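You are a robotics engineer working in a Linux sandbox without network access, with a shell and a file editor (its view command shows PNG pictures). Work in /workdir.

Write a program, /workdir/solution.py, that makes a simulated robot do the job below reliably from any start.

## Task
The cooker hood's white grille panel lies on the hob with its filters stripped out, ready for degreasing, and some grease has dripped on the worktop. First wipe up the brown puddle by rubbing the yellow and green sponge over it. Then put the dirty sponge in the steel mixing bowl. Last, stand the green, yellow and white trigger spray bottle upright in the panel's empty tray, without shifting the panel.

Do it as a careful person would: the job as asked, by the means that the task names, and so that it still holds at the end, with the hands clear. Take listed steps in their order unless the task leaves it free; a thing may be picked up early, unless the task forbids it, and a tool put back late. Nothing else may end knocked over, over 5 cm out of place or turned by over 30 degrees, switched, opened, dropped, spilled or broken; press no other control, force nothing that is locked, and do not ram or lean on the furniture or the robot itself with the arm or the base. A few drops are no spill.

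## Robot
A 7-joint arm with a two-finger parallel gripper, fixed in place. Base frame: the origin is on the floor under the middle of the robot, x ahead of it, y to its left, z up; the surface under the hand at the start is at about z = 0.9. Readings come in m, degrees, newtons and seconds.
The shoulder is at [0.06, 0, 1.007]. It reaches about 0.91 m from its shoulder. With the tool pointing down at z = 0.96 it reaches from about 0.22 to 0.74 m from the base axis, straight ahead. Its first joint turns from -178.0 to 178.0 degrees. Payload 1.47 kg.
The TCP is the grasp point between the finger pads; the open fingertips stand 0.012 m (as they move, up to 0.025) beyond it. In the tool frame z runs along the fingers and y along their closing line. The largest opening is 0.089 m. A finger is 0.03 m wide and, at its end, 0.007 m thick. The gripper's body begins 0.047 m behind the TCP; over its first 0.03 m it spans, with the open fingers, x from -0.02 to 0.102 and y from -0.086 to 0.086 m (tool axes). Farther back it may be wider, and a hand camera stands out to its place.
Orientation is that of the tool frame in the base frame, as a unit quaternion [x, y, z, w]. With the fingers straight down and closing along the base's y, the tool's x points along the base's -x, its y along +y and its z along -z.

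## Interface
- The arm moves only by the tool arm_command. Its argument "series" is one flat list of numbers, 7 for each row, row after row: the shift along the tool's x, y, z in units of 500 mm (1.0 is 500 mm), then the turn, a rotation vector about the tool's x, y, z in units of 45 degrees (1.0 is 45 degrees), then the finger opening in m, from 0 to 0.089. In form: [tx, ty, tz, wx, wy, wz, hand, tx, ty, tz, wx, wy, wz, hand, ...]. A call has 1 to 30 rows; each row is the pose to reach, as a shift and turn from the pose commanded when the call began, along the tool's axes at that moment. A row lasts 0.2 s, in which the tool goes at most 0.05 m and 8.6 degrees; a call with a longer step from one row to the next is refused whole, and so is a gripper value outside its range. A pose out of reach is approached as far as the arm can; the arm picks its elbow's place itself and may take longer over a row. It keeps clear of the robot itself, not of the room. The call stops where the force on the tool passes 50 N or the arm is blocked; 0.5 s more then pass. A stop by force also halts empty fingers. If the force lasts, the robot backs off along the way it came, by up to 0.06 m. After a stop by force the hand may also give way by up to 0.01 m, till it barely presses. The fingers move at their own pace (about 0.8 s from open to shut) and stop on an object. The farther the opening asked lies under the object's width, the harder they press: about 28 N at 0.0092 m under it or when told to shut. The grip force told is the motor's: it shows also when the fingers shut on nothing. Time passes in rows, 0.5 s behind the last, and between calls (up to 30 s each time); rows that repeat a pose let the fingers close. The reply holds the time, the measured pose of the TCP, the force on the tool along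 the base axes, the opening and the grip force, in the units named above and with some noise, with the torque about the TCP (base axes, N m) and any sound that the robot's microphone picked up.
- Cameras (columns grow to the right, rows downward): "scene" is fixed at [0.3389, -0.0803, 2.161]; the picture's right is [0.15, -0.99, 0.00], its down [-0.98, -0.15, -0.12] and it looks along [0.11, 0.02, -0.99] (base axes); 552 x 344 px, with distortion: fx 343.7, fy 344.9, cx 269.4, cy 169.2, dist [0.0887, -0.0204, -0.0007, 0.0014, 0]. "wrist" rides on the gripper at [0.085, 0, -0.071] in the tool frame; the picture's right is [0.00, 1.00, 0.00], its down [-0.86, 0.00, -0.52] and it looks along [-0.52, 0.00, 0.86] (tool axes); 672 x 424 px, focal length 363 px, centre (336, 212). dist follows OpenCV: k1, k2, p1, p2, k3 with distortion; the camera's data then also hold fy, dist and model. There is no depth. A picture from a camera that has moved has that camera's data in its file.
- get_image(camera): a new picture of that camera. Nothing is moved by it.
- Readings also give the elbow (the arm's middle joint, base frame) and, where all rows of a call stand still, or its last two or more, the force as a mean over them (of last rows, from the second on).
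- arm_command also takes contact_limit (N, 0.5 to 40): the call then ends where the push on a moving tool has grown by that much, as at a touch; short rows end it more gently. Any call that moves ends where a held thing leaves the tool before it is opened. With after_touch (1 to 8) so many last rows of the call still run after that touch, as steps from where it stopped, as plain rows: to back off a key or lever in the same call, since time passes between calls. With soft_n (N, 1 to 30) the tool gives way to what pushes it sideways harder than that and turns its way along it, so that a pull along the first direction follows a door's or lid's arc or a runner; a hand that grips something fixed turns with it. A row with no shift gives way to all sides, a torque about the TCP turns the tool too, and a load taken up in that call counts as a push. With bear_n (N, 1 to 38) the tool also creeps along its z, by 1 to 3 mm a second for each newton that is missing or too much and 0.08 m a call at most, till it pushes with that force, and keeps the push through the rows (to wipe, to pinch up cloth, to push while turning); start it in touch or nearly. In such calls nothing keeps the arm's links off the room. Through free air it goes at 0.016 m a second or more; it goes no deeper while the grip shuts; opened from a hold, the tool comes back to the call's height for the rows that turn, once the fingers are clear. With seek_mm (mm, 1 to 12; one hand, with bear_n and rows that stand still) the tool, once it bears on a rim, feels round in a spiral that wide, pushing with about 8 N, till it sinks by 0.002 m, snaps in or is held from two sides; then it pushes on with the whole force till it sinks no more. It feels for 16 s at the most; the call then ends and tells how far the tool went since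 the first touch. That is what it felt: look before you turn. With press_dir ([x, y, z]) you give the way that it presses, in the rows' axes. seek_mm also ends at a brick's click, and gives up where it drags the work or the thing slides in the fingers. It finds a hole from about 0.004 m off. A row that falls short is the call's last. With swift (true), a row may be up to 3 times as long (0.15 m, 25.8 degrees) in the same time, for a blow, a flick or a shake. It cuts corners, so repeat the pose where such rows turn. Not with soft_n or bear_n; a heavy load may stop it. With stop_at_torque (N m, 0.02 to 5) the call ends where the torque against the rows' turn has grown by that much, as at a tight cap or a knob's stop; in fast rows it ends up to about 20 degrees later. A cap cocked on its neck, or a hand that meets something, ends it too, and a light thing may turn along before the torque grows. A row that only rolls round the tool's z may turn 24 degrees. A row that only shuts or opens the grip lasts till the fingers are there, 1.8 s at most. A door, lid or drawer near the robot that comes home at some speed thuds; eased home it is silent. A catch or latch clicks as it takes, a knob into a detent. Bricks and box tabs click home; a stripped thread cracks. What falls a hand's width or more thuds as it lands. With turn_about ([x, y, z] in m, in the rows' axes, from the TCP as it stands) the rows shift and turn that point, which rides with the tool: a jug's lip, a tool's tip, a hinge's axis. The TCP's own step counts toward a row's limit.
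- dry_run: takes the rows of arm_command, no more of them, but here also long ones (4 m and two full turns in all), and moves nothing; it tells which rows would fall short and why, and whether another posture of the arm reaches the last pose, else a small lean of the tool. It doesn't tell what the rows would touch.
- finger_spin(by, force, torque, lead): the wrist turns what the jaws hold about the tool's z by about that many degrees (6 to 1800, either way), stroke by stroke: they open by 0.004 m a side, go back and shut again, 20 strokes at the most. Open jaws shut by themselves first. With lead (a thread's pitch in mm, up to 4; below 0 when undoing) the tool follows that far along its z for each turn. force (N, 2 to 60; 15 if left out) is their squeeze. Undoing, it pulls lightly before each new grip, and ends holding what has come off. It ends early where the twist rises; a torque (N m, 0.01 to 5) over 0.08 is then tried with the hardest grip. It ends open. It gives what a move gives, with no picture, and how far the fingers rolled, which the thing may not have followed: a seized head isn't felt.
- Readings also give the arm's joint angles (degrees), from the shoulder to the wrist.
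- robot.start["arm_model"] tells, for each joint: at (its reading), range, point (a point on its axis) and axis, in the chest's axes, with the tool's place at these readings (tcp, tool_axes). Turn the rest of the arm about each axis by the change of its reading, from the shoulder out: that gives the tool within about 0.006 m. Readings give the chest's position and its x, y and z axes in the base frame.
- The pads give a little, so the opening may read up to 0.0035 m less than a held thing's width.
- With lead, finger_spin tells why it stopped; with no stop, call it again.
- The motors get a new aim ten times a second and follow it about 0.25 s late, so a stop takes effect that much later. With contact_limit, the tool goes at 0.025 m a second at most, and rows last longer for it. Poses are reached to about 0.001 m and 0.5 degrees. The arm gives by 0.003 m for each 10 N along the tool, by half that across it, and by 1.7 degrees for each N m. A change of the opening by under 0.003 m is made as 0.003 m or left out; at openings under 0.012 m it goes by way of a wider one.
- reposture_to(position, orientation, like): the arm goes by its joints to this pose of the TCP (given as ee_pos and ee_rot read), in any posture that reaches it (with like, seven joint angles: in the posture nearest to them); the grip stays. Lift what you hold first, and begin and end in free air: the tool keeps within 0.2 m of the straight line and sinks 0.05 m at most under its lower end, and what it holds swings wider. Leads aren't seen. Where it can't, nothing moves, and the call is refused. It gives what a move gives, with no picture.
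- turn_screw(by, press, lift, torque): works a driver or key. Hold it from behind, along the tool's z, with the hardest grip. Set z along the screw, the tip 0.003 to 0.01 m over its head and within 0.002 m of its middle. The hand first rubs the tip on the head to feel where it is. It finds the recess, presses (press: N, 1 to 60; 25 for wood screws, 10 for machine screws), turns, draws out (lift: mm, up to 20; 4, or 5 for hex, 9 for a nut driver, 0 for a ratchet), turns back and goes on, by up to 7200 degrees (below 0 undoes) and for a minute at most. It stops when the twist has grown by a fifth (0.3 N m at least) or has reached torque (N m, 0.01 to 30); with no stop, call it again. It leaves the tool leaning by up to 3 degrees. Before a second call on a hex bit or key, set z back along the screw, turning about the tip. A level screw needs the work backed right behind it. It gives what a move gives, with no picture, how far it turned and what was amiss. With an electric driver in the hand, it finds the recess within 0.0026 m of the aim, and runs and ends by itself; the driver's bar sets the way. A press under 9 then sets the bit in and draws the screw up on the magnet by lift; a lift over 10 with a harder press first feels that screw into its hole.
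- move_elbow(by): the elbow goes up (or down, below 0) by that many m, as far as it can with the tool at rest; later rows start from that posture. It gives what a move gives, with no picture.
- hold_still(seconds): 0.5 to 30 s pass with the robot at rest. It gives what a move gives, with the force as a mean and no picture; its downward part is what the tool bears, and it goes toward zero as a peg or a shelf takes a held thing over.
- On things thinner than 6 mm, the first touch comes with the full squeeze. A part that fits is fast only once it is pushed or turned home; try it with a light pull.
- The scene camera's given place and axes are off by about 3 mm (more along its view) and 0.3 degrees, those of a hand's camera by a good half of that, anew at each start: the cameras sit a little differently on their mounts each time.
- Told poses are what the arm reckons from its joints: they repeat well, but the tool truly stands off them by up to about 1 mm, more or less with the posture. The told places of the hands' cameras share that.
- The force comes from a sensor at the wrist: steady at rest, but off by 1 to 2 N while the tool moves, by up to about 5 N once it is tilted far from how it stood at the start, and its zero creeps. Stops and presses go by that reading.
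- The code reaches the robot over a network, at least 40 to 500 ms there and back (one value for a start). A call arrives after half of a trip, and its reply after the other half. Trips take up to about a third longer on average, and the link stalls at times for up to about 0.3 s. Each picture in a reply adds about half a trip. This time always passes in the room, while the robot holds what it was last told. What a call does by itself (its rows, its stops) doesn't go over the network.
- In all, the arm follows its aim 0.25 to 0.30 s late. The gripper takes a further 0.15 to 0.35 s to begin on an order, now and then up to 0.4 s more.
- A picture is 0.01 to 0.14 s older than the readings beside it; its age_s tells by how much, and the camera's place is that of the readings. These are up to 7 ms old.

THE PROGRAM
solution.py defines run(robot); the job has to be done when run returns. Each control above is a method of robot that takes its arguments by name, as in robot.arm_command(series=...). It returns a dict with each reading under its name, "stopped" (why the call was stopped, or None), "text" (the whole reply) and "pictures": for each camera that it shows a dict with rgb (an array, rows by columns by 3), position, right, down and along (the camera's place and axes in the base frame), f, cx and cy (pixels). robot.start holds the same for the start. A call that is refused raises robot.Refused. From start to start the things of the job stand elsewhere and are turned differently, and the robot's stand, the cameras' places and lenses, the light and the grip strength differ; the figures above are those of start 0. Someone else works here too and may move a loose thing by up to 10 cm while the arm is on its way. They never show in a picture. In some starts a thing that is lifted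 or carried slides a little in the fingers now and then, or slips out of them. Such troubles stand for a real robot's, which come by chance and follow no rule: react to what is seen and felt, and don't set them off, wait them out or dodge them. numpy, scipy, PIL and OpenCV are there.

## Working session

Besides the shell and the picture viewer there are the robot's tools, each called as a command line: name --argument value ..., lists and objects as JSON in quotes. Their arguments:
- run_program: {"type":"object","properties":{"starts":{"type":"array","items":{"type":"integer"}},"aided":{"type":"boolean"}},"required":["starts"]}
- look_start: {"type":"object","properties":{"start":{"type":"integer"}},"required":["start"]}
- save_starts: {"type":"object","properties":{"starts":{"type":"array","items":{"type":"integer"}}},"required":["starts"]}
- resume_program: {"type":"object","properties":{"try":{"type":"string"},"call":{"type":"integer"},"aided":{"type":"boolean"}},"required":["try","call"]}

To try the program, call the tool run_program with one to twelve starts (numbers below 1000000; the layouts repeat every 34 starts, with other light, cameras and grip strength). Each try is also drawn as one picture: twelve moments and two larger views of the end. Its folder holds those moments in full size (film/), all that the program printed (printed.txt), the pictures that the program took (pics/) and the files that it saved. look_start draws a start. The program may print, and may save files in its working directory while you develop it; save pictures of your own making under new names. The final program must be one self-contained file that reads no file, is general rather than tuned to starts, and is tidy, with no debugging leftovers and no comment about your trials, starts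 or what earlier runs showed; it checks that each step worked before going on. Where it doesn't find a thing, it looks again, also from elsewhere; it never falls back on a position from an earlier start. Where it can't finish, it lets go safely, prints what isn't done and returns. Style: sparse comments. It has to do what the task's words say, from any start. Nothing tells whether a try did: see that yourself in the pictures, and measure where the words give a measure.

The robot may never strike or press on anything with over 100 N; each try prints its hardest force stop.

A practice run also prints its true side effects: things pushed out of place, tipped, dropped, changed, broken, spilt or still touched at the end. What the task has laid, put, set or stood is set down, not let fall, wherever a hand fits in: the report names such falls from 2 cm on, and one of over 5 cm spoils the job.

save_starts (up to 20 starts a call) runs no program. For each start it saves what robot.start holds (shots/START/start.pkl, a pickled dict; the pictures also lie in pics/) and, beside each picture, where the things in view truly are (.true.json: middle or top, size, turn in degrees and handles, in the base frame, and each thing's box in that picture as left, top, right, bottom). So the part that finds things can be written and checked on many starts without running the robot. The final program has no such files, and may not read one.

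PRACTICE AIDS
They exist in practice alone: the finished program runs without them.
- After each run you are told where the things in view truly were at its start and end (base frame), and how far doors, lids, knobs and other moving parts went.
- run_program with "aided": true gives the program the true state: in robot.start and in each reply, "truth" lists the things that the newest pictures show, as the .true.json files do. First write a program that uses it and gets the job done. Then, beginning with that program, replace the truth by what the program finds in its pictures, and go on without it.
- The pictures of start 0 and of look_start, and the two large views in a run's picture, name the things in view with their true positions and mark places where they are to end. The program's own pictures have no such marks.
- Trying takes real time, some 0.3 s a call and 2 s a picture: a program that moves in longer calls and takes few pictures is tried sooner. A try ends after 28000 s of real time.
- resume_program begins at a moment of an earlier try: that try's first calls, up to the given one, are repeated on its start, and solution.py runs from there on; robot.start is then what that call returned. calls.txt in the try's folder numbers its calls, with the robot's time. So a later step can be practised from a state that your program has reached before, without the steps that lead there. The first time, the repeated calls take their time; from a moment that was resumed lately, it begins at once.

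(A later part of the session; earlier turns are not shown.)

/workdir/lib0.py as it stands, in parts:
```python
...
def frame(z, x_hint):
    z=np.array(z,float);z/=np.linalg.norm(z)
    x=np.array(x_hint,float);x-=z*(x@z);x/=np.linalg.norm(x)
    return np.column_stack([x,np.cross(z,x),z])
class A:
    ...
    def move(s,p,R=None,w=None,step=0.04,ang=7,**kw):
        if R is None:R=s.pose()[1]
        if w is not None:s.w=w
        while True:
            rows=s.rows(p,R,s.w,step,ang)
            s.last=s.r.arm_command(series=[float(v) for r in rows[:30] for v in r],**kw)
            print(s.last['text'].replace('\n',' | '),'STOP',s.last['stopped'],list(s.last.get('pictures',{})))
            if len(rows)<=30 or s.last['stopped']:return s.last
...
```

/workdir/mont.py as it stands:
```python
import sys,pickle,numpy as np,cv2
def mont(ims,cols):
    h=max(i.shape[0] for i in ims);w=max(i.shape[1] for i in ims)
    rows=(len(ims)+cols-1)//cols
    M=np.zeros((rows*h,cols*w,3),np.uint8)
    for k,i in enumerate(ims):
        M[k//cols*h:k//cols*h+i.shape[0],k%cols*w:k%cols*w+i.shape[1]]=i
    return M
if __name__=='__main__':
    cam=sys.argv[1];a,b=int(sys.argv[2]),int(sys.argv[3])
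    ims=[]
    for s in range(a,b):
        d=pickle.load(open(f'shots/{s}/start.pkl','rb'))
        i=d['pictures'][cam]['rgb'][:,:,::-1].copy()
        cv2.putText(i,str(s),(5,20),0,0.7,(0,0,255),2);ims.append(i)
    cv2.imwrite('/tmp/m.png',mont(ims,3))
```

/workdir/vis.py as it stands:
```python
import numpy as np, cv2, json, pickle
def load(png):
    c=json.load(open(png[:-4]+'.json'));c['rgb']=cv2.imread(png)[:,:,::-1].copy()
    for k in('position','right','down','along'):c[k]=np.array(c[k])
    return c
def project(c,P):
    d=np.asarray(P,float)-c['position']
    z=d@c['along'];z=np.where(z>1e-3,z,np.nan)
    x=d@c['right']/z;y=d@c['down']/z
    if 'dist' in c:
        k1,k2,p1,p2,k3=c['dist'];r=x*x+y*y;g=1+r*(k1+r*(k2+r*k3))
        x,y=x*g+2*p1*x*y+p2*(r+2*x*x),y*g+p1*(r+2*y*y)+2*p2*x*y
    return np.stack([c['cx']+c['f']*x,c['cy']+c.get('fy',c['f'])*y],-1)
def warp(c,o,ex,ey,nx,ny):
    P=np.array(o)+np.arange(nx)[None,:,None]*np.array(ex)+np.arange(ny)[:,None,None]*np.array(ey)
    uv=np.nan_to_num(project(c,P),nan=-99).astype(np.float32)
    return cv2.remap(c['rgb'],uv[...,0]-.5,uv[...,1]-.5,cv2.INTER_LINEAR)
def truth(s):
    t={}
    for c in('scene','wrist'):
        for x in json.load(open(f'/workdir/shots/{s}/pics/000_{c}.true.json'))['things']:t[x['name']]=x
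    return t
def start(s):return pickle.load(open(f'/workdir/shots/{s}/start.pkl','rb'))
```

View /tmp/m.png

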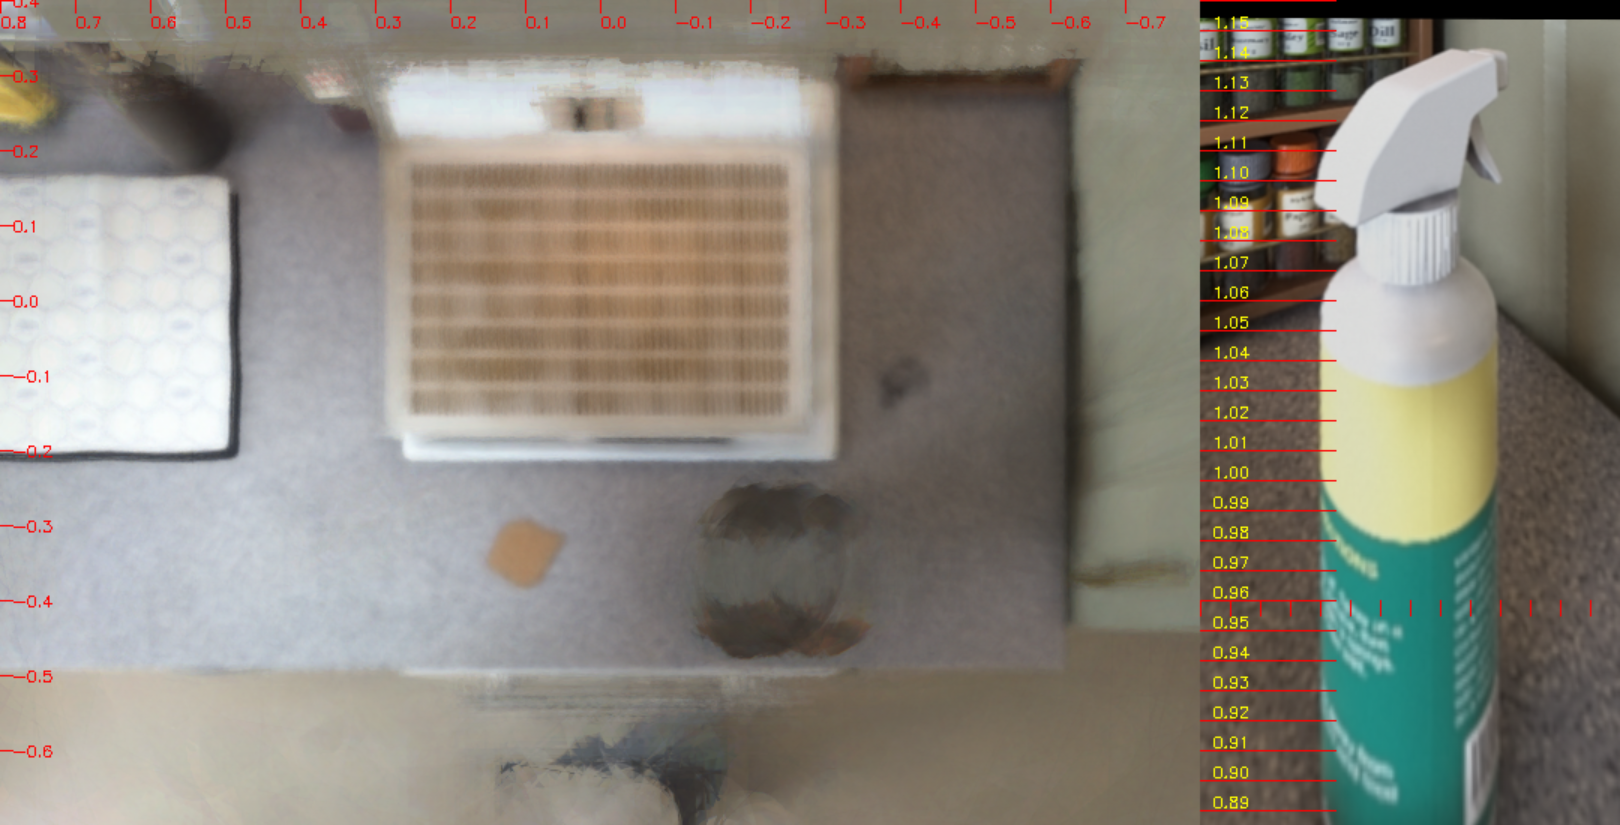

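save_starts --starts '[40,41,42,43,44,45,46,47,48,49,50,51,52,53,54,55,56,57,58,59]'

```text
shots/40: start.pkl, pics/000_scene.true.json, pics/000_wrist.true.json
shots/41: start.pkl, pics/000_scene.true.json, pics/000_wrist.true.json
shots/42: start.pkl, pics/000_scene.true.json, pics/000_wrist.true.json
shots/43: start.pkl, pics/000_scene.true.json, pics/000_wrist.true.json
shots/44: start.pkl, pics/000_scene.true.json, pics/000_wrist.true.json
shots/45: start.pkl, pics/000_scene.true.json, pics/000_wrist.true.json
shots/46: start.pkl, pics/000_scene.true.json, pics/000_wrist.true.json
shots/47: start.pkl, pics/000_scene.true.json, pics/000_wrist.true.json
shots/48: start.pkl, pics/000_scene.true.json, pics/000_wrist.true.json
shots/49: start.pkl, pics/000_scene.true.json, pics/000_wrist.true.json
shots/50: start.pkl, pics/000_scene.true.json, pics/000_wrist.true.json
shots/51: start.pkl, pics/000_scene.true.json, pics/000_wrist.true.json
shots/52: start.pkl, pics/000_scene.true.json, pics/000_wrist.true.json
shots/53: start.pkl, pics/000_scene.true.json, pics/000_wrist.true.json
shots/54: start.pkl, pics/000_scene.true.json, pics/000_wrist.true.json
shots/55: start.pkl, pics/000_scene.true.json, pics/000_wrist.true.json
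shots/56: start.pkl, pics/000_scene.true.json, pics/000_wrist.true.json
shots/57: start.pkl, pics/000_scene.true.json, pics/000_wrist.true.json
shots/58: start.pkl, pics/000_scene.true.json, pics/000_wrist.true.json
shots/59: start.pkl, pics/000_scene.true.json, pics/000_wrist.true.json
```

save_starts --starts '[60,61,62,63,64,65,66,67,68,69,70,71,72,73,74,75,76,77,78,79]'

```text
shots/60: start.pkl, pics/000_scene.true.json, pics/000_wrist.true.json
shots/61: start.pkl, pics/000_scene.true.json, pics/000_wrist.true.json
shots/62: start.pkl, pics/000_scene.true.json, pics/000_wrist.true.json
shots/63: start.pkl, pics/000_scene.true.json, pics/000_wrist.true.json
shots/64: start.pkl, pics/000_scene.true.json, pics/000_wrist.true.json
shots/65: start.pkl, pics/000_scene.true.json, pics/000_wrist.true.json
shots/66: start.pkl, pics/000_scene.true.json, pics/000_wrist.true.json
shots/67: start.pkl, pics/000_scene.true.json, pics/000_wrist.true.json
shots/68: start.pkl, pics/000_scene.true.json, pics/000_wrist.true.json
shots/69: start.pkl, pics/000_scene.true.json, pics/000_wrist.true.json
shots/70: start.pkl, pics/000_scene.true.json, pics/000_wrist.true.json
shots/71: start.pkl, pics/000_scene.true.json, pics/000_wrist.true.json
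shots/72: start.pkl, pics/000_scene.true.json, pics/000_wrist.true.json
shots/73: start.pkl, pics/000_scene.true.json, pics/000_wrist.true.json
shots/74: start.pkl, pics/000_scene.true.json, pics/000_wrist.true.json
shots/75: start.pkl, pics/000_scene.true.json, pics/000_wrist.true.json
shots/76: start.pkl, pics/000_scene.true.json, pics/000_wrist.true.json
shots/77: start.pkl, pics/000_scene.true.json, pics/000_wrist.true.json
shots/78: start.pkl, pics/000_scene.true.json, pics/000_wrist.true.json
shots/79: start.pkl, pics/000_scene.true.json, pics/000_wrist.true.json
```

save_starts --starts '[80,81,82,83,84,85,86,87,88,89,90,91,92,93,94,95,96,97,98,99]'

```text
shots/80: start.pkl, pics/000_scene.true.json, pics/000_wrist.true.json
shots/81: start.pkl, pics/000_scene.true.json, pics/000_wrist.true.json
shots/82: start.pkl, pics/000_scene.true.json, pics/000_wrist.true.json
shots/83: start.pkl, pics/000_scene.true.json, pics/000_wrist.true.json
shots/84: start.pkl, pics/000_scene.true.json, pics/000_wrist.true.json
shots/85: start.pkl, pics/000_scene.true.json, pics/000_wrist.true.json
shots/86: start.pkl, pics/000_scene.true.json, pics/000_wrist.true.json
shots/87: start.pkl, pics/000_scene.true.json, pics/000_wrist.true.json
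shots/88: start.pkl, pics/000_scene.true.json, pics/000_wrist.true.json
shots/89: start.pkl, pics/000_scene.true.json, pics/000_wrist.true.json
shots/90: start.pkl, pics/000_scene.true.json, pics/000_wrist.true.json
shots/91: start.pkl, pics/000_scene.true.json, pics/000_wrist.true.json
shots/92: start.pkl, pics/000_scene.true.json, pics/000_wrist.true.json
shots/93: start.pkl, pics/000_scene.true.json, pics/000_wrist.true.json
shots/94: start.pkl, pics/000_scene.true.json, pics/000_wrist.true.json
shots/95: start.pkl, pics/000_scene.true.json, pics/000_wrist.true.json
shots/96: start.pkl, pics/000_scene.true.json, pics/000_wrist.true.json
shots/97: start.pkl, pics/000_scene.true.json, pics/000_wrist.true.json
shots/98: start.pkl, pics/000_scene.true.json, pics/000_wrist.true.json
shots/99: start.pkl, pics/000_scene.true.json, pics/000_wrist.true.json
```

```bash
cd /workdir; python3 - <<'E'
from vis import *
import collections
S=collections.defaultdict(list)
for s in range(100):
    T=truth(s);t=T['grille panel tray'];a=np.radians(t['yaw']+90)
    f=np.array([np.cos(a),np.sin(a),0]);l=np.array([-f[1],f[0],0]);o=np.array(t['top']);o[2]=0
    for cam in('scene','wrist'):
        c=start(s)['pictures'][cam]
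        K=lambda x,y,z:o+f*x+l*y+[0,0,z]
        pts={'puddle':K(-.335,.1,.9),'cntL':K(-.1,.4,.9),'cntM':K(-.42,.0,.9),'cntR':K(-.3,-.55,.9),'door':K(-.2,-.63,1.0),'floor':K(-.75,.6,0),'grille':K(-.1,0,.947),'hob':K(-.2,0,.905)}
        if 'sponge' in T:pts['sponge']=np.array(T['sponge']['centre'][:2]+[.932])
        if 'degreaser spray bottle' in T:
            B=T['degreaser spray bottle'];b=np.array(B['centre']);y=np.radians(B['yaw']);b+=.0095*np.array([np.cos(y),np.sin(y),0]);b[2]=0
            u=c['position']-b;u[2]=0;u/=np.linalg.norm(u)
            pts['teal']=b+u*.028+[0,0,.95];pts['yellow']=b+u*.028+[0,0,1.024]
        for k,P in pts.items():
            uv=project(c,P)
            if not np.isfinite(uv).all():continue
            x,y=uv.astype(int);r=1 if k in('teal','yellow','hob') else 3
            if x<r or y<r or x>=c['rgb'].shape[1]-r or y>=c['rgb'].shape[0]-r:continue
            v=c['rgb'][y-r:y+r+1,x-r:x+r+1].reshape(-1,3).mean(0)+1
            S[cam,k].append([v[1],np.log(v[0]/v[1]),np.log(v[2]/v[1])])
np.set_printoptions(precision=2,suppress=True,linewidth=200)
for k,v in sorted(S.items()):
    v=np.array(v);q=np.percentile(v,[3,15,50,85,97],axis=0)
    print(k,len(v),'G',q[:,0].round(),'r',q[:,1],'b',q[:,2])
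E
```

```text
('scene', 'cntL') 98 G [148. 161. 176. 188. 199.] r [-0.06 -0.03 -0.01  0.02  0.03] b [-0.01  0.01  0.03  0.06  0.09]
('scene', 'cntM') 100 G [ 45. 116. 137. 149. 196.] r [-0.04 -0.01  0.02  0.06  0.09] b [-0.15 -0.03  0.01  0.04  0.09]
('scene', 'cntR') 94 G [ 71.  78.  86.  96. 123.] r [0.   0.05 0.08 0.11 0.13] b [-0.15 -0.12 -0.07 -0.04  0.01]
('scene', 'door') 91 G [ 87. 105. 121. 134. 149.] r [-0.07 -0.04 -0.    0.04  0.06] b [-0.21 -0.18 -0.14 -0.1  -0.04]
('scene', 'floor') 95 G [137. 157. 174. 188. 201.] r [-0.02  0.    0.04  0.06  0.08] b [-0.13 -0.11 -0.07 -0.05  0.  ]
('scene', 'grille') 100 G [100. 108. 120. 130. 137.] r [0.13 0.17 0.19 0.22 0.24] b [-0.29 -0.27 -0.24 -0.2  -0.16]
('scene', 'hob') 100 G [116. 152. 178. 206. 219.] r [-0.08 -0.05 -0.03 -0.    0.03] b [-0.03 -0.    0.03  0.05  0.08]
('scene', 'puddle') 100 G [113. 121. 134. 147. 182.] r [0.08 0.2  0.24 0.27 0.29] b [-0.33 -0.32 -0.28 -0.23 -0.06]
('scene', 'sponge') 100 G [ 94. 102. 115. 129. 136.] r [-0.65 -0.62 -0.59 -0.55 -0.52] b [-0.45 -0.42 -0.38 -0.35 -0.33]
('scene', 'teal') 100 G [ 68.  82. 117. 146. 160.] r [-1.27 -1.13 -0.91 -0.54 -0.26] b [-0.21 -0.15 -0.1  -0.06 -0.02]
('scene', 'yellow') 100 G [163. 188. 223. 249. 256.] r [-0.32 -0.11 -0.02  0.02  0.04] b [-0.44 -0.4  -0.34 -0.29 -0.18]
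('wrist', 'cntL') 77 G [ 44. 113. 170. 189. 210.] r [-0.06 -0.03 -0.    0.02  0.04] b [-0.02  0.01  0.04  0.06  0.08]
('wrist', 'cntM') 100 G [106. 122. 139. 165. 183.] r [-0.04 -0.    0.02  0.05  0.09] b [-0.1  -0.03  0.01  0.04  0.06]
('wrist', 'cntR') 33 G [ 62.  81. 101. 118. 123.] r [0.02 0.05 0.08 0.1  0.11] b [-0.13 -0.12 -0.08 -0.05 -0.03]
('wrist', 'door') 19 G [104. 125. 145. 162. 186.] r [-0.06 -0.05 -0.01  0.01  0.03] b [-0.17 -0.14 -0.12 -0.09 -0.03]
('wrist', 'floor') 12 G [162. 176. 194. 220. 233.] r [-0.04 -0.    0.04  0.07  0.09] b [-0.11 -0.1  -0.08 -0.04 -0.01]
('wrist', 'grille') 100 G [ 38.  54. 118. 135. 146.] r [-0.04  0.02  0.17  0.21  0.24] b [-0.29 -0.26 -0.21 -0.08  0.03]
('wrist', 'hob') 100 G [ 37. 127. 208. 236. 247.] r [-0.09 -0.05 -0.02  0.    0.1 ] b [-0.14 -0.02  0.02  0.05  0.08]
('wrist', 'puddle') 100 G [ 97. 113. 127. 148. 163.] r [0.19 0.23 0.26 0.29 0.31] b [-0.36 -0.34 -0.31 -0.28 -0.24]
('wrist', 'sponge') 69 G [ 42. 104. 121. 134. 153.] r [-0.62 -0.59 -0.52 -0.4   0.09] b [-0.43 -0.38 -0.34 -0.26 -0.12]
('wrist', 'teal') 56 G [ 42.  57. 106. 146. 168.] r [-1.5  -1.4  -1.03 -0.    0.05] b [-0.2  -0.13 -0.08  0.    0.04]
('wrist', 'yellow') 44 G [ 43.  50. 225. 255. 256.] r [-0.06 -0.03  0.    0.03  0.06] b [-0.48 -0.4  -0.34  0.01  0.06]
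```

```bash
mkdir -p /workdir/src; cd /workdir; cat > src/a_head.py <<'E'
"""Wipe up the puddle, put the sponge in the bowl, stand the spray bottle in the tray."""
from dataclasses import dataclass

import cv2
import numpy as np
from scipy.optimize import minimize
from scipy.spatial.transform import Rotation

UP = np.array([0.0, 0.0, 1.0])
TOP = 0.9                                   # height of the worktop
TRAY = TOP + 0.047                          # height of the tray's floor
TRAY_RIM = TOP + 0.068
GRILLE = (0.325, 0.49)                      # depth and width of the slotted area
SPONGE = np.array([0.09, 0.06, 0.031])
BOWL_R, BOWL_RIM, BOWL_FLOOR = 0.13, TOP + 0.125, TOP + 0.007
BOTTLE_R = 0.0287
GREEN_BAND, YELLOW_BAND = (0.006, 0.099), (0.099, 0.146)    # above the bottle's foot


class Trouble(Exception):
    """A step cannot be carried out."""


def unit(v):
    return np.asarray(v, float) / np.linalg.norm(v)


def heading(angle):
    return np.array([np.cos(angle), np.sin(angle), 0.0])


def at_height(p, z):
    return np.array([p[0], p[1], z])


def flat_distance(a, b):
    return float(np.hypot(a[0] - b[0], a[1] - b[1]))


def turn(axis, angle):
    return Rotation.from_rotvec(np.asarray(axis) * angle).as_matrix()


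E
cat > src/b_see.py <<'E'
# ---------------------------------------------------------------- seeing

def blur(image, sigma):
    return cv2.GaussianBlur(np.asarray(image, np.float32), (0, 0), sigma)


def disc(radius):
    return cv2.getStructuringElement(cv2.MORPH_ELLIPSE, (2 * radius + 1, 2 * radius + 1))


def morph(mask, operation, radius):
    return cv2.morphologyEx(mask.astype(np.uint8), operation, disc(radius)) > 0


def blobs(mask, least):
    """The connected parts of a mask, largest first."""
    count, labels, stats, _ = cv2.connectedComponentsWithStats(mask.astype(np.uint8))
    order = sorted(range(1, count), key=lambda k: -stats[k, cv2.CC_STAT_AREA])
    return [labels == k for k in order if stats[k, cv2.CC_STAT_AREA] >= least]


def plane(centre, z, half, step):
    """A square grid of points on a level plane; rows run along x, columns along y."""
    ticks = np.arange(-half, half + step / 2, step)
    x, y = np.meshgrid(centre[0] + ticks, centre[1] + ticks, indexing="ij")
    return np.dstack([x, y, np.full_like(x, z)])


class View:
    """A picture with its camera and its colour classes."""

    def __init__(self, picture):
        self.eye = np.array(picture["position"], float)
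        self.axes = np.array([picture[k] for k in ("right", "down", "along")], float)
        fy = picture.get("fy") or picture["f"]
        self.matrix = np.array([[picture["f"], 0, picture["cx"] - 0.5],
                                [0, fy, picture["cy"] - 0.5], [0, 0, 1]])
        dist = picture.get("dist")
        self.dist = np.zeros(5) if dist is None else np.array(dist, float)
        rgb = np.asarray(picture["rgb"], np.float32)[..., :3]
        self.light = np.log(rgb.mean(2) + 8)
        soft = np.log(blur(rgb, 0.7) + 4)
        red, blue = soft[..., 0] - soft[..., 1], soft[..., 2] - soft[..., 1]
        self.warm, self.lilac = red - blue, red + blue
        lit = soft[..., 1] > np.log(38)
        self.teal = lit & (red < -0.3) & (blue > 0.38 * red) & (blue < 0.12)
        self.scourer = lit & (red < -0.22) & (blue <= 0.38 * red) & (blue > 1.5 * red)
        self.yellow = (soft[..., 1] > np.log(110)) & (red > -0.2) & (red < 0.1) & (blue < -0.22)
        self.foam = lit & (red > -0.2) & (blue < -0.5) & (red < -0.36 * blue)

    def project(self, points):
        local = (np.asarray(points, float) - self.eye) @ self.axes.T
        depth = np.maximum(local[..., 2], 1e-3)
        x, y = local[..., 0] / depth, local[..., 1] / depth
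        k1, k2, p1, p2, k3 = self.dist
        r = np.minimum(x * x + y * y, 2.5)
        gain = 1 + r * (k1 + r * (k2 + r * k3))
        u = x * gain + 2 * p1 * x * y + p2 * (r + 2 * x * x)
        v = y * gain + 2 * p2 * x * y + p1 * (r + 2 * y * y)
        pixels = np.stack([u, v], -1) * np.diag(self.matrix)[:2] + self.matrix[:2, 2]
        return np.where(local[..., 2:] > 1e-3, np.clip(pixels, -5e3, 5e3), -5e3)

    def on_plane(self, pixels, z):
        pixels = np.asarray(pixels, float).reshape(-1, 1, 2)
        flat = cv2.undistortPoints(pixels, self.matrix, self.dist)[:, 0]
        rays = np.column_stack([flat, np.ones(len(flat))]) @ self.axes
        return self.eye + rays * ((z - self.eye[2]) / np.minimum(rays[:, 2:], -1e-3))

    def sample(self, image, points):
        """The values of an image at a two-dimensional array of points in the room."""
        pixels = self.project(points).astype(np.float32)
        return cv2.remap(np.asarray(image, np.float32), pixels, None, cv2.INTER_LINEAR)

    def shows(self, points):
        pixels = self.project(points)
        return ((pixels > 1) & (pixels < np.array(self.light.shape[::-1]) - 2)).all(-1)


@dataclass
class Panel:
    centre: np.ndarray
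    yaw: float              # of the direction from its front to its back

    @property
    def axes(self):
        return turn(UP, self.yaw)

    def local(self, points):
        return (np.asarray(points) - at_height(self.centre, 0)) @ self.axes

    def world(self, points):
        return np.asarray(points) @ self.axes.T + at_height(self.centre, 0)


def find_panel(view):
    """The grille is a warm-coloured rectangle with a strong stripe pattern."""
    step = 0.004
    grid = plane((0.7, 0), TRAY, 0.9, step)
    seen = morph(view.shows(grid), cv2.MORPH_ERODE, 2)
    light = view.sample(view.light, grid)
    warm = blur(view.sample(view.warm, grid), 2)
    stripes = blur(np.abs(light - blur(light, 2.5)), 2.5)
    mask = morph(seen & (warm > 0.24) & (stripes > 0.035), cv2.MORPH_CLOSE, 2)
    for blob in blobs(morph(mask, cv2.MORPH_OPEN, 8), 0.04 / step ** 2):
        inner = morph(blob, cv2.MORPH_ERODE, 4)
        points = grid[inner]
        values = (light - blur(light, 6))[inner]

        def row_contrast(yaw):
            bins = ((points - points.mean(0)) @ heading(yaw) / step + 200).astype(int)
            return (np.bincount(bins, values) ** 2).sum()

        outward = np.arctan2(*points.mean(0)[1::-1])
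        yaw = max(outward + np.radians(np.arange(-45, 45, 0.25)), key=row_contrast)
        local = grid[blob] @ turn(UP, yaw)
        right, left = np.percentile(local[:, 1], [0.5, 99.5])
        if abs(left - right - GRILLE[1]) > 0.05:
            continue
        front = np.percentile(local[:, 0], 1)
        return Panel(turn(UP, yaw) @ [front + GRILLE[0] / 2, (left + right) / 2, TRAY], yaw)
    return None


def find_wall(view, panel):
    """How far to the panel's side the worktop ends at the greenish door."""
    side = np.arange(-0.4, -0.9, -0.002)
    along, across = np.meshgrid(np.arange(-0.4, 0.26, 0.004), side, indexing="ij")
    grid = panel.world(np.dstack([along, across, np.full_like(along, TOP)]))
    lilac, light = view.sample(view.lilac, grid), view.sample(view.light, grid)
    seen = view.shows(grid)
    best, wall = 0.06, None
    for k in range(20, len(side) - 20):
        rows = seen[:, k - 20] & seen[:, k + 19]
        if rows.sum() < 30:
            continue
        change = np.median(lilac[rows, k - 20:k].mean(1) - lilac[rows, k:k + 20].mean(1))
        if change > best:
            gap = np.median(light[rows, k - 8:k + 9], 0).argmin() + k - 8
            best, wall = change, side[gap]
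    return wall


def find_bowl(view):
    """The rim is a circle of known size round a dark inside."""
    step = 0.004
    grid = plane((0.5, 0), BOWL_RIM - 0.002, 0.8, step)
    seen = morph(view.shows(grid), cv2.MORPH_ERODE, 2)
    light = blur(view.sample(view.light, grid), 0.7)
    slope = cv2.Sobel(light, -1, 0, 1) + 1j * cv2.Sobel(light, -1, 1, 0)
    edge = seen * slope ** 2 / (np.abs(slope) ** 2 + 0.3)
    ticks = np.arange(-36, 37) * step
    offset = ticks[:, None] + 1j * ticks[None, :] + 1e-9
    ring = np.exp(-0.5 * ((np.abs(offset) - BOWL_R + 0.006) / 0.004) ** 2)
    kernel = ring / ring.sum() * (offset / np.abs(offset)) ** 2
    score = sum(cv2.filter2D(part(edge), -1, part(kernel), borderType=cv2.BORDER_CONSTANT)
                for part in (np.real, np.imag))
    peak = np.unravel_index(score.argmax(), score.shape)
    if score[peak] < 0.2:
        return None
    near = np.linalg.norm(grid - grid[peak], axis=2) < 0.01
    centre = np.average(grid[near], 0, np.maximum(score[near] - 0.8 * score[peak], 0))
    return at_height(centre, TOP)


def find_puddle(view, panel, bowl, least=4e-4):
    """Points of the largest brown patch that lies on the bare worktop."""
    step = 0.003
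    grid = plane(panel.world([-0.3, 0, 0]), TOP, 0.6, step)
    warm = blur(view.sample(view.warm, grid), 1)
    brown = (warm > 0.3) & (view.sample(view.lilac, grid) > -0.3) & view.shows(grid)
    for blob in blobs(morph(brown, cv2.MORPH_OPEN, 1), least / step ** 2):
        points = grid[blob]
        middle = points.mean(0)
        x, y, _ = panel.local(middle)
        in_bowl = bowl is not None and flat_distance(
            view.on_plane(view.project(middle), BOWL_RIM)[0], bowl) < BOWL_R
        if blob.sum() * step ** 2 > 0.03 or in_bowl or (x > -0.21 and abs(y) < 0.32) or x > 0.1:
            continue
        rim = morph(blob, cv2.MORPH_DILATE, 7) & ~morph(blob, cv2.MORPH_DILATE, 3)
        if np.median(warm[blob]) - np.median(warm[rim]) > 0.3 and np.median(warm[rim]) < 0.18:
            return points
    return None


class Silhouettes:
    """Compares the outlines of convex bodies with colour masks in a window of a view."""

    def __init__(self, view, masks, blob, margin):
        rows, cols = np.nonzero(blob)
        size = max(np.ptp(rows), np.ptp(cols)) + 1
        self.corner = np.maximum(np.array([cols.min(), rows.min()]) - int(margin * size), 0)
        window = np.s_[self.corner[1]:rows.max() + int(margin * size) + 1,
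                       self.corner[0]:cols.max() + int(margin * size) + 1]
        self.view, self.scale = view, float(np.clip(round(120 / size), 1, 4))
        self.masks = [cv2.resize(m[window].astype(np.float32), None, fx=self.scale, fy=self.scale)
                      for m in masks]

    def draw(self, *bodies):
        """Paints the bodies in their order, each with its number."""
        canvas = np.zeros(self.masks[0].shape, np.uint8)
        for number, points in bodies:
            pixels = (self.view.project(points) - self.corner + 0.5) * self.scale - 0.5
            hull = cv2.convexHull(np.round(pixels * 8).astype(np.int32))
            cv2.fillConvexPoly(canvas, hull, number, shift=3)
        return canvas

    def overlap(self, canvas, number):
        mask, drawn = self.masks[number - 1], canvas == number
        both = mask[drawn].sum()
        return both / (mask.sum() + drawn.sum() - both + 1e-6)


def best_fit(score, start, steps):
    start, steps = np.asarray(start, float), np.asarray(steps, float)
    simplex = np.vstack([np.zeros(len(start)), np.eye(len(start))])
    found = minimize(lambda x: -score(start + x * steps), simplex[0], method="Nelder-Mead",
                     options=dict(initial_simplex=simplex, xatol=0.03, fatol=1e-3, maxfev=150))
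    return start + found.x * steps, -found.fun


def pixel_of(blob):
    return np.mean(np.nonzero(blob), 1)[::-1]


@dataclass
class Sponge:
    centre: np.ndarray
    yaw: float              # of its longer level side
    size: np.ndarray        # length, width and height as it lies
    fit: float


CORNERS = np.array([[x, y, z] for x in (-0.5, 0.5) for y in (-0.5, 0.5) for z in (-0.5, 0.5)])


def find_sponge(view, floor_at):
    """Fits a box, on any of its faces, to the green and yellow patches."""
    best = None
    for blob in blobs(morph(view.scourer | view.foam, cv2.MORPH_CLOSE, 2), 40)[:8]:
        middle = view.on_plane(pixel_of(blob), TOP + 0.02)[0]
        floor = floor_at(middle)
        middle = view.on_plane(pixel_of(blob), floor + 0.02)[0]
        spread = view.on_plane(np.argwhere(blob)[:, ::-1], floor + 0.02)[:, :2]
        _, sides, angle = cv2.minAreaRect(spread.astype(np.float32))
        if np.linalg.norm(middle[:2]) > 1.0 or not 0.045 < max(sides) < 0.16:
            continue
        if (view.scourer & blob).sum() < 0.03 * blob.sum():
            continue
        shapes = Silhouettes(view, [blob], blob, 0.5)
        for order, handicap in (((0, 1, 2), 0), ((0, 2, 1), 0.06), ((1, 2, 0), 0.08)):
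            size = SPONGE[list(order)]

            def overlap(x):
                box = (CORNERS * size * 0.97) @ turn(UP, x[2]).T + [x[0], x[1], floor + size[2] / 2]
                return shapes.overlap(shapes.draw((1, box)), 1)

            starts = [(*middle[:2], np.radians(angle + k)) for k in range(0, 180, 30)]
            x, fit = best_fit(overlap, max(starts, key=overlap), (0.005, 0.005, 0.15))
            if fit - handicap > (best.fit if best else 0.6):
                best = Sponge(np.array([x[0], x[1], floor + size[2] / 2]), x[2], size, fit - handicap)
    return best


@dataclass
class Bottle:
    foot: np.ndarray
    axis: np.ndarray
    fit: float

    @property
    def upright(self):
        return self.axis[2] > 0.95


RING = np.array([heading(a) for a in np.linspace(0, 2 * np.pi, 20, endpoint=False)])


def band_overlap(shapes, foot, axis):
    """How well a bottle with this foot and axis explains the green and yellow masks."""
    across = unit(np.cross(axis, (1, 0, 0) if abs(axis[2]) > 0.9 else UP))
    ring = BOTTLE_R * RING[:, :2] @ [across, np.cross(axis, across)]
    bands = [(number, np.vstack([foot + ring + axis * h for h in heights]))
             for number, heights in ((1, GREEN_BAND), (2, YELLOW_BAND), (3, (YELLOW_BAND[1], 0.16)))]
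    eye_height = (shapes.view.eye - foot) @ axis
    bands.sort(key=lambda band: -abs((band[1].mean(0) - foot) @ axis - eye_height))
    canvas = shapes.draw(*bands)
    return (shapes.overlap(canvas, 1) + shapes.overlap(canvas, 2)) / 2


def find_bottle(view, floor_at):
    """Fits the label's green and yellow bands, standing and lying."""
    best = None
    for blob in blobs(morph(view.teal, cv2.MORPH_CLOSE, 2), 25)[:3]:
        reach = max(3, int(0.15 * np.sqrt(blob.sum())))
        blob = morph(blob | (view.teal & morph(blob, cv2.MORPH_DILATE, reach)), cv2.MORPH_CLOSE, reach)
        beside = morph(blob, cv2.MORPH_DILATE, reach)
        yellows = [y for y in blobs(morph(view.yellow, cv2.MORPH_OPEN, 1), 8) if (y & beside).any()]
        if not yellows:
            continue
        yellow = max(yellows, key=lambda y: (y & beside).sum())
        shapes = Silhouettes(view, [blob, yellow], blob | yellow, 0.4)
        floor = floor_at(view.on_plane(pixel_of(blob), TOP + 0.05)[0])
        for z in {floor, TOP}:
            start = view.on_plane(pixel_of(blob), z + 0.045)[0]
            x, fit = best_fit(lambda x: band_overlap(shapes, at_height(x, z), UP), start[:2], (0.01, 0.01))
            if abs(floor_at(at_height(x, z)) - z) < 0.01 and fit > (best.fit if best else 0.45):
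                best = Bottle(at_height(x, z), UP, fit)
        z = floor + BOTTLE_R
        green, pale = view.on_plane([pixel_of(blob), pixel_of(yellow)], z)
        way = unit(pale - green)
        start = [*(green - way * np.mean(GREEN_BAND))[:2], np.arctan2(way[1], way[0])]
        x, fit = best_fit(lambda x: band_overlap(shapes, at_height(x, z), heading(x[2])),
                          start, (0.006, 0.006, 0.08))
        if fit - 0.05 > (best.fit if best else 0.45):
            best = Bottle(at_height(x, z), heading(x[2]), fit - 0.05)
    return best


E
cat > tsee.py <<'E'
import sys,time
exec(open('src/a_head.py').read()+open('src/b_see.py').read())
from vis import truth,start
cam=sys.argv[1];what=sys.argv[2].split(',')
rng=range(100) if len(sys.argv)<4 else [int(x) for x in sys.argv[3:]]
E={k:[] for k in what};tm={k:0 for k in what}
for s in rng:
    T=truth(s);v=View(start(s)['pictures'][cam]);t=T['grille panel tray']
    P=Panel(np.array(t['top']),np.radians(t['yaw']+90))
    bowl=np.array(T['steel mixing bowl']['centre'])
    for k in what:
        t0=time.time();e=None
        if k=='panel':
            p=find_panel(v)
            if p:e=list(P.local(p.centre)[:2]*1000)+[np.degrees(p.yaw-P.yaw)*10]
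        if k=='wall':
            w=find_wall(v,P)
            if w:e=[(w+.627)*1000]
        if k=='bowl':
            b=find_bowl(v)
            if b is not None:e=list((b-bowl)[:2]*1000)
        if k=='puddle':
            p=find_puddle(v,P,bowl)
            if p is not None:e=list((P.local(p.mean(0))[:2]-[-.335,.1])*1000)+[len(p)*.09-50]
        if k=='sponge':
            p=find_sponge(v,lambda p:TOP);c=np.array(T['sponge']['corners'])
            d=max([c[1]-c[0],c[2]-c[1]],key=np.linalg.norm)
            if p:e=list((p.centre-T['sponge']['centre'])[:2]*1000)+[(np.degrees(p.yaw-np.arctan2(d[1],d[0]))+90)%180-90,(p.size[2]-.031)*1000,p.fit*100-85]
        if k=='bottle':
            p=find_bottle(v,lambda p:TOP);B=T['degreaser spray bottle'];b=np.array(B['centre'])+.0095*heading(np.radians(B['yaw']))
            if p:e=list((p.foot-b)[:2]*1000)+[100*(1-p.axis[2]),p.fit*100-75]
        tm[k]+=time.time()-t0
        E[k].append((s,e))
np.set_printoptions(precision=1,suppress=True,linewidth=200)
for k,v in E.items():
    a=np.array([e for s,e in v if e is not None])
    print(k,'t %.2f'%(tm[k]/len(v)),'missing',[s for s,e in v if e is None])
    if len(a):
        print('  med',np.median(a,0),'sd',a.std(0))
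        print('  bad',[(s,np.round(e).astype(int).tolist()) for s,e in v if e is not None and (np.abs(e-np.median(a,0)).max()>18 or len(rng)<20)][:25])
E
python3 tsee.py scene panel,wall,bowl,puddle,sponge,bottle
```

```text
panel t 0.12 missing [2, 7, 10, 22, 24, 29, 40, 41, 51, 54, 60, 62, 63, 74, 86, 92, 94]
  med [ 9.8 -2.2 -0.8] sd [8.7 6.5 1.7]
  bad [(11, [30, 8, 0]), (47, [35, -12, -1]), (82, [38, 0, 0]), (88, [-9, -4, 0])]
wall t 0.01 missing [74]
  med [1.] sd [5.1]
  bad []
bowl t 0.05 missing []
  med [-0.6 -0.1] sd [4.2 3.7]
  bad []
puddle t 0.04 missing [62]
  med [ 0.5  0.8 -2.3] sd [5.6 5.8 9.3]
  bad [(47, [4, 10, -21]), (54, [-1, -5, -26]), (80, [2, 25, -36]), (82, [-20, -6, -40]), (87, [20, 25, -43])]
sponge t 0.03 missing [62]
  med [1.1 2.7 0.2 0.  5.2] sd [5.2 4.8 1.6 0.  3.4]
  bad []
bottle t 0.04 missing [5, 15, 24, 33, 58, 61, 66, 86, 90]
  med [ 0.9 -1.5  0.  -1.8] sd [4.7 4.6 0.  6.8]
  bad [(22, [-3, 0, 0, -23]), (50, [6, -5, 0, -22]), (78, [2, 4, 0, -30])]
```

```bash
cd /workdir; cat > /tmp/d.py <<'E'
exec(open('src/a_head.py').read()+open('src/b_see.py').read())
from vis import truth,start
from mont import mont
ims=[]
for s in (2,7,10,22,62,74,82,47):
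    pic=start(s)['pictures']['scene'];view=View(pic)
    step=.004;grid = plane((0.7, 0), TRAY, 0.6, step)
    light = view.sample(view.light, grid)
    warm = blur(view.sample(view.warm, grid), 2)
    stripes = blur(np.abs(light - blur(light, 2.5)), 2.5)
    a=view.sample(pic['rgb'],grid)[::-1,::-1,::-1]
    b=np.dstack([((warm > 0.24) & (stripes > 0.035))*120,np.clip(stripes*2000,0,255),np.clip(warm*400,0,255)])[::-1,::-1]
    ims+=[a.astype(np.uint8),b.astype(np.uint8)]
for s in (5,15,24,33,58,61,66,86):
    pic=start(s)['pictures']['scene'];view=View(pic)
    x,y=view.project(truth(s)['degreaser spray bottle']['centre']).astype(int)
    pad=lambda i:np.pad(i,((40,40),(40,40),(0,0)))[y+3:y+78,x+3:x+78]
    a=pad(pic['rgb'][:,:,::-1]);b=pad(np.dstack([view.teal,view.scourer,view.yellow]).astype(np.uint8)*255)
    ims.append(cv2.resize(np.hstack([a,b]),None,fx=2,fy=2,interpolation=0))
cv2.imwrite('/tmp/m.png',mont(ims,6)[:-140])
E
PYTHONPATH=. python3 /tmp/d.py
```

```text
Traceback (most recent call last):
  File "/tmp/d.py", line 1, in <module>
    exec(open('src/a_head.py').read()+open('src/b_see.py').read())
    ~~~~^^^^^^^^^^^^^^^^^^^^^^^^^^^^^^^^^^^^^^^^^^^^^^^^^^^^^^^^^^
  File "<string>", line 4, in <module>
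ModuleNotFoundError: No module named 'cv2'
```

View /tmp/m.png

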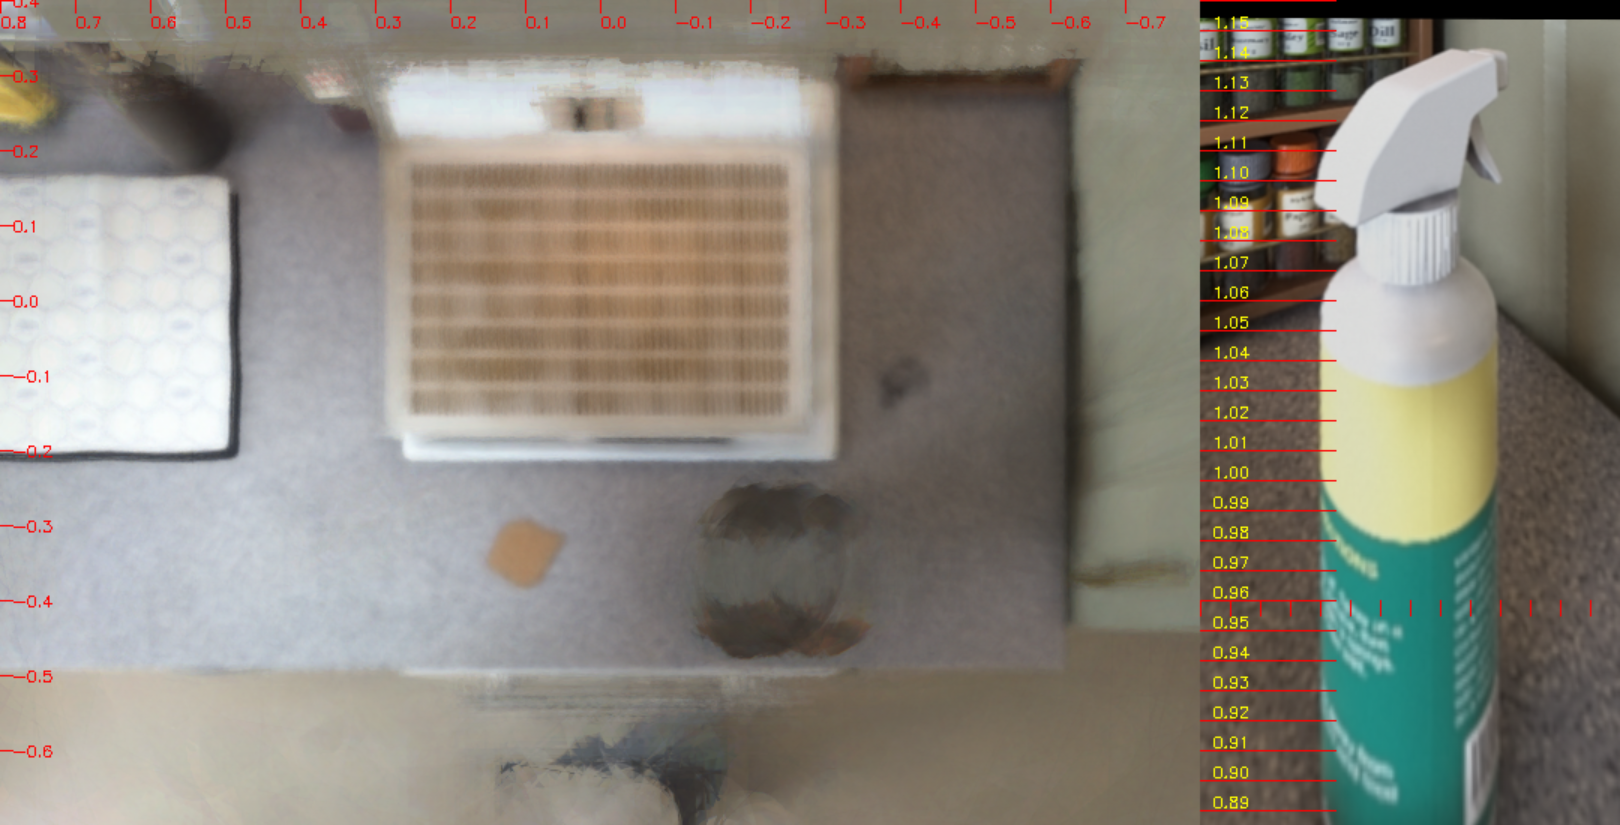

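```bash
cd /workdir; python3 - < /tmp/d.py && echo ok
```

```text
ok
```

View /tmp/m.png

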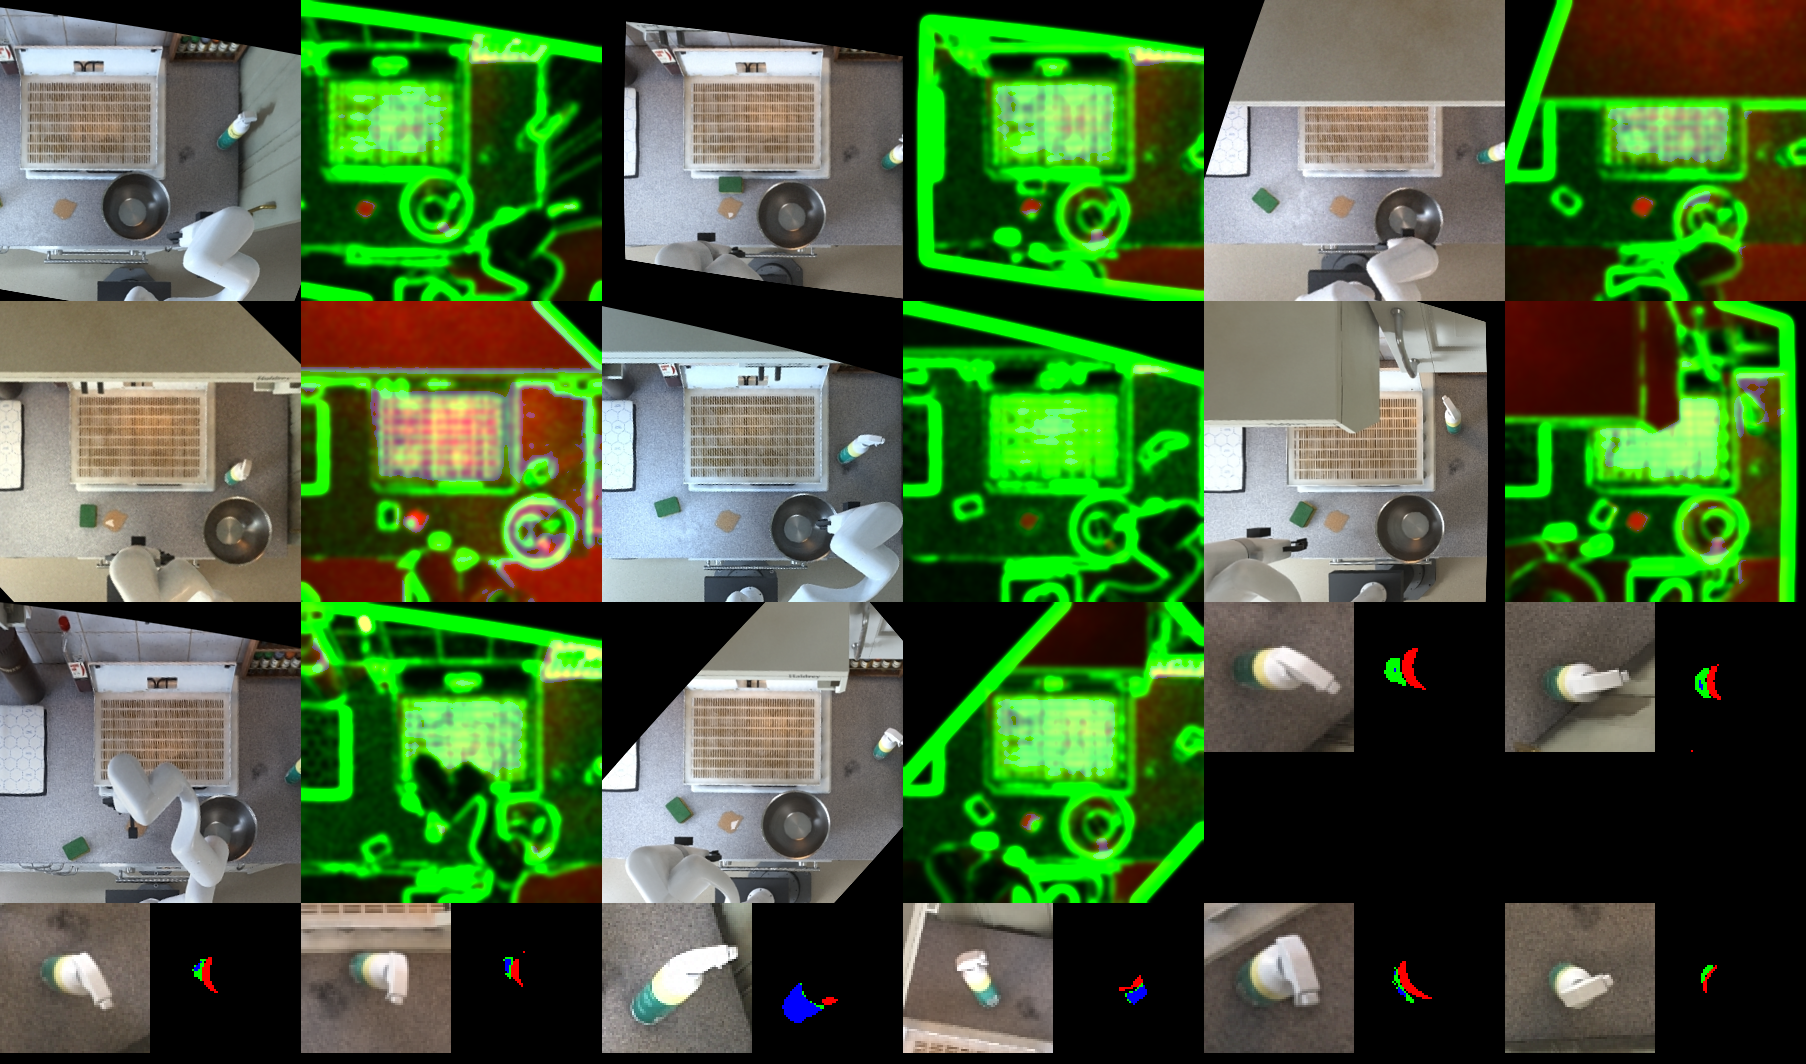

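```bash
cd /workdir; cat lib0.py > solution.py
cat >> solution.py <<'E'
def run(robot):
    a=A(robot)
    def rp(p,R,like=None):
        kw={} if like is None else dict(like=like)
        r=robot.reposture_to(position=list(map(float,p)),orientation=list(map(float,Rot.from_matrix(R).as_quat())),**kw)
        a.last=r;print(r['text'].replace('\n',' | '))
    u=np.array([0.35,-0.94,0])
    rp([0.4,-0.35,1.45],frame(u,[0,0,1]))
    a.pic('scene')
    a.move([0.4,-0.35,1.55]);a.move([0.4,-0.35,1.55])
    a.pic('scene')
    a.move([0.4,-0.35,1.55],w=0.0);a.move([0.4,-0.35,1.55]);a.move([0.4,-0.35,1.55])
    a.pic('scene');a.pic('wrist')
    a.move([0.4,-0.35,1.55],frame(u,[-1,0,0]),w=0.089)
    a.pic('scene')
    a.move([0.4,-0.35,1.3],frame(u,[0,0,1]),w=0.089)
    rp([0.5,-0.05,1.1],frame([1,0,-0.6],[0,0,1]))
    a.pic('wrist')
    a.move([0.5,-0.05,1.1],frame([1,-0.5,-1.6],[0,0,1]))
    a.pic('wrist')
    a.move([0.55,-0.33,1.14],frame([1,0.5,-0.3],[0,0,1]))
    a.pic('wrist')
E
```

```text
(no output)
```

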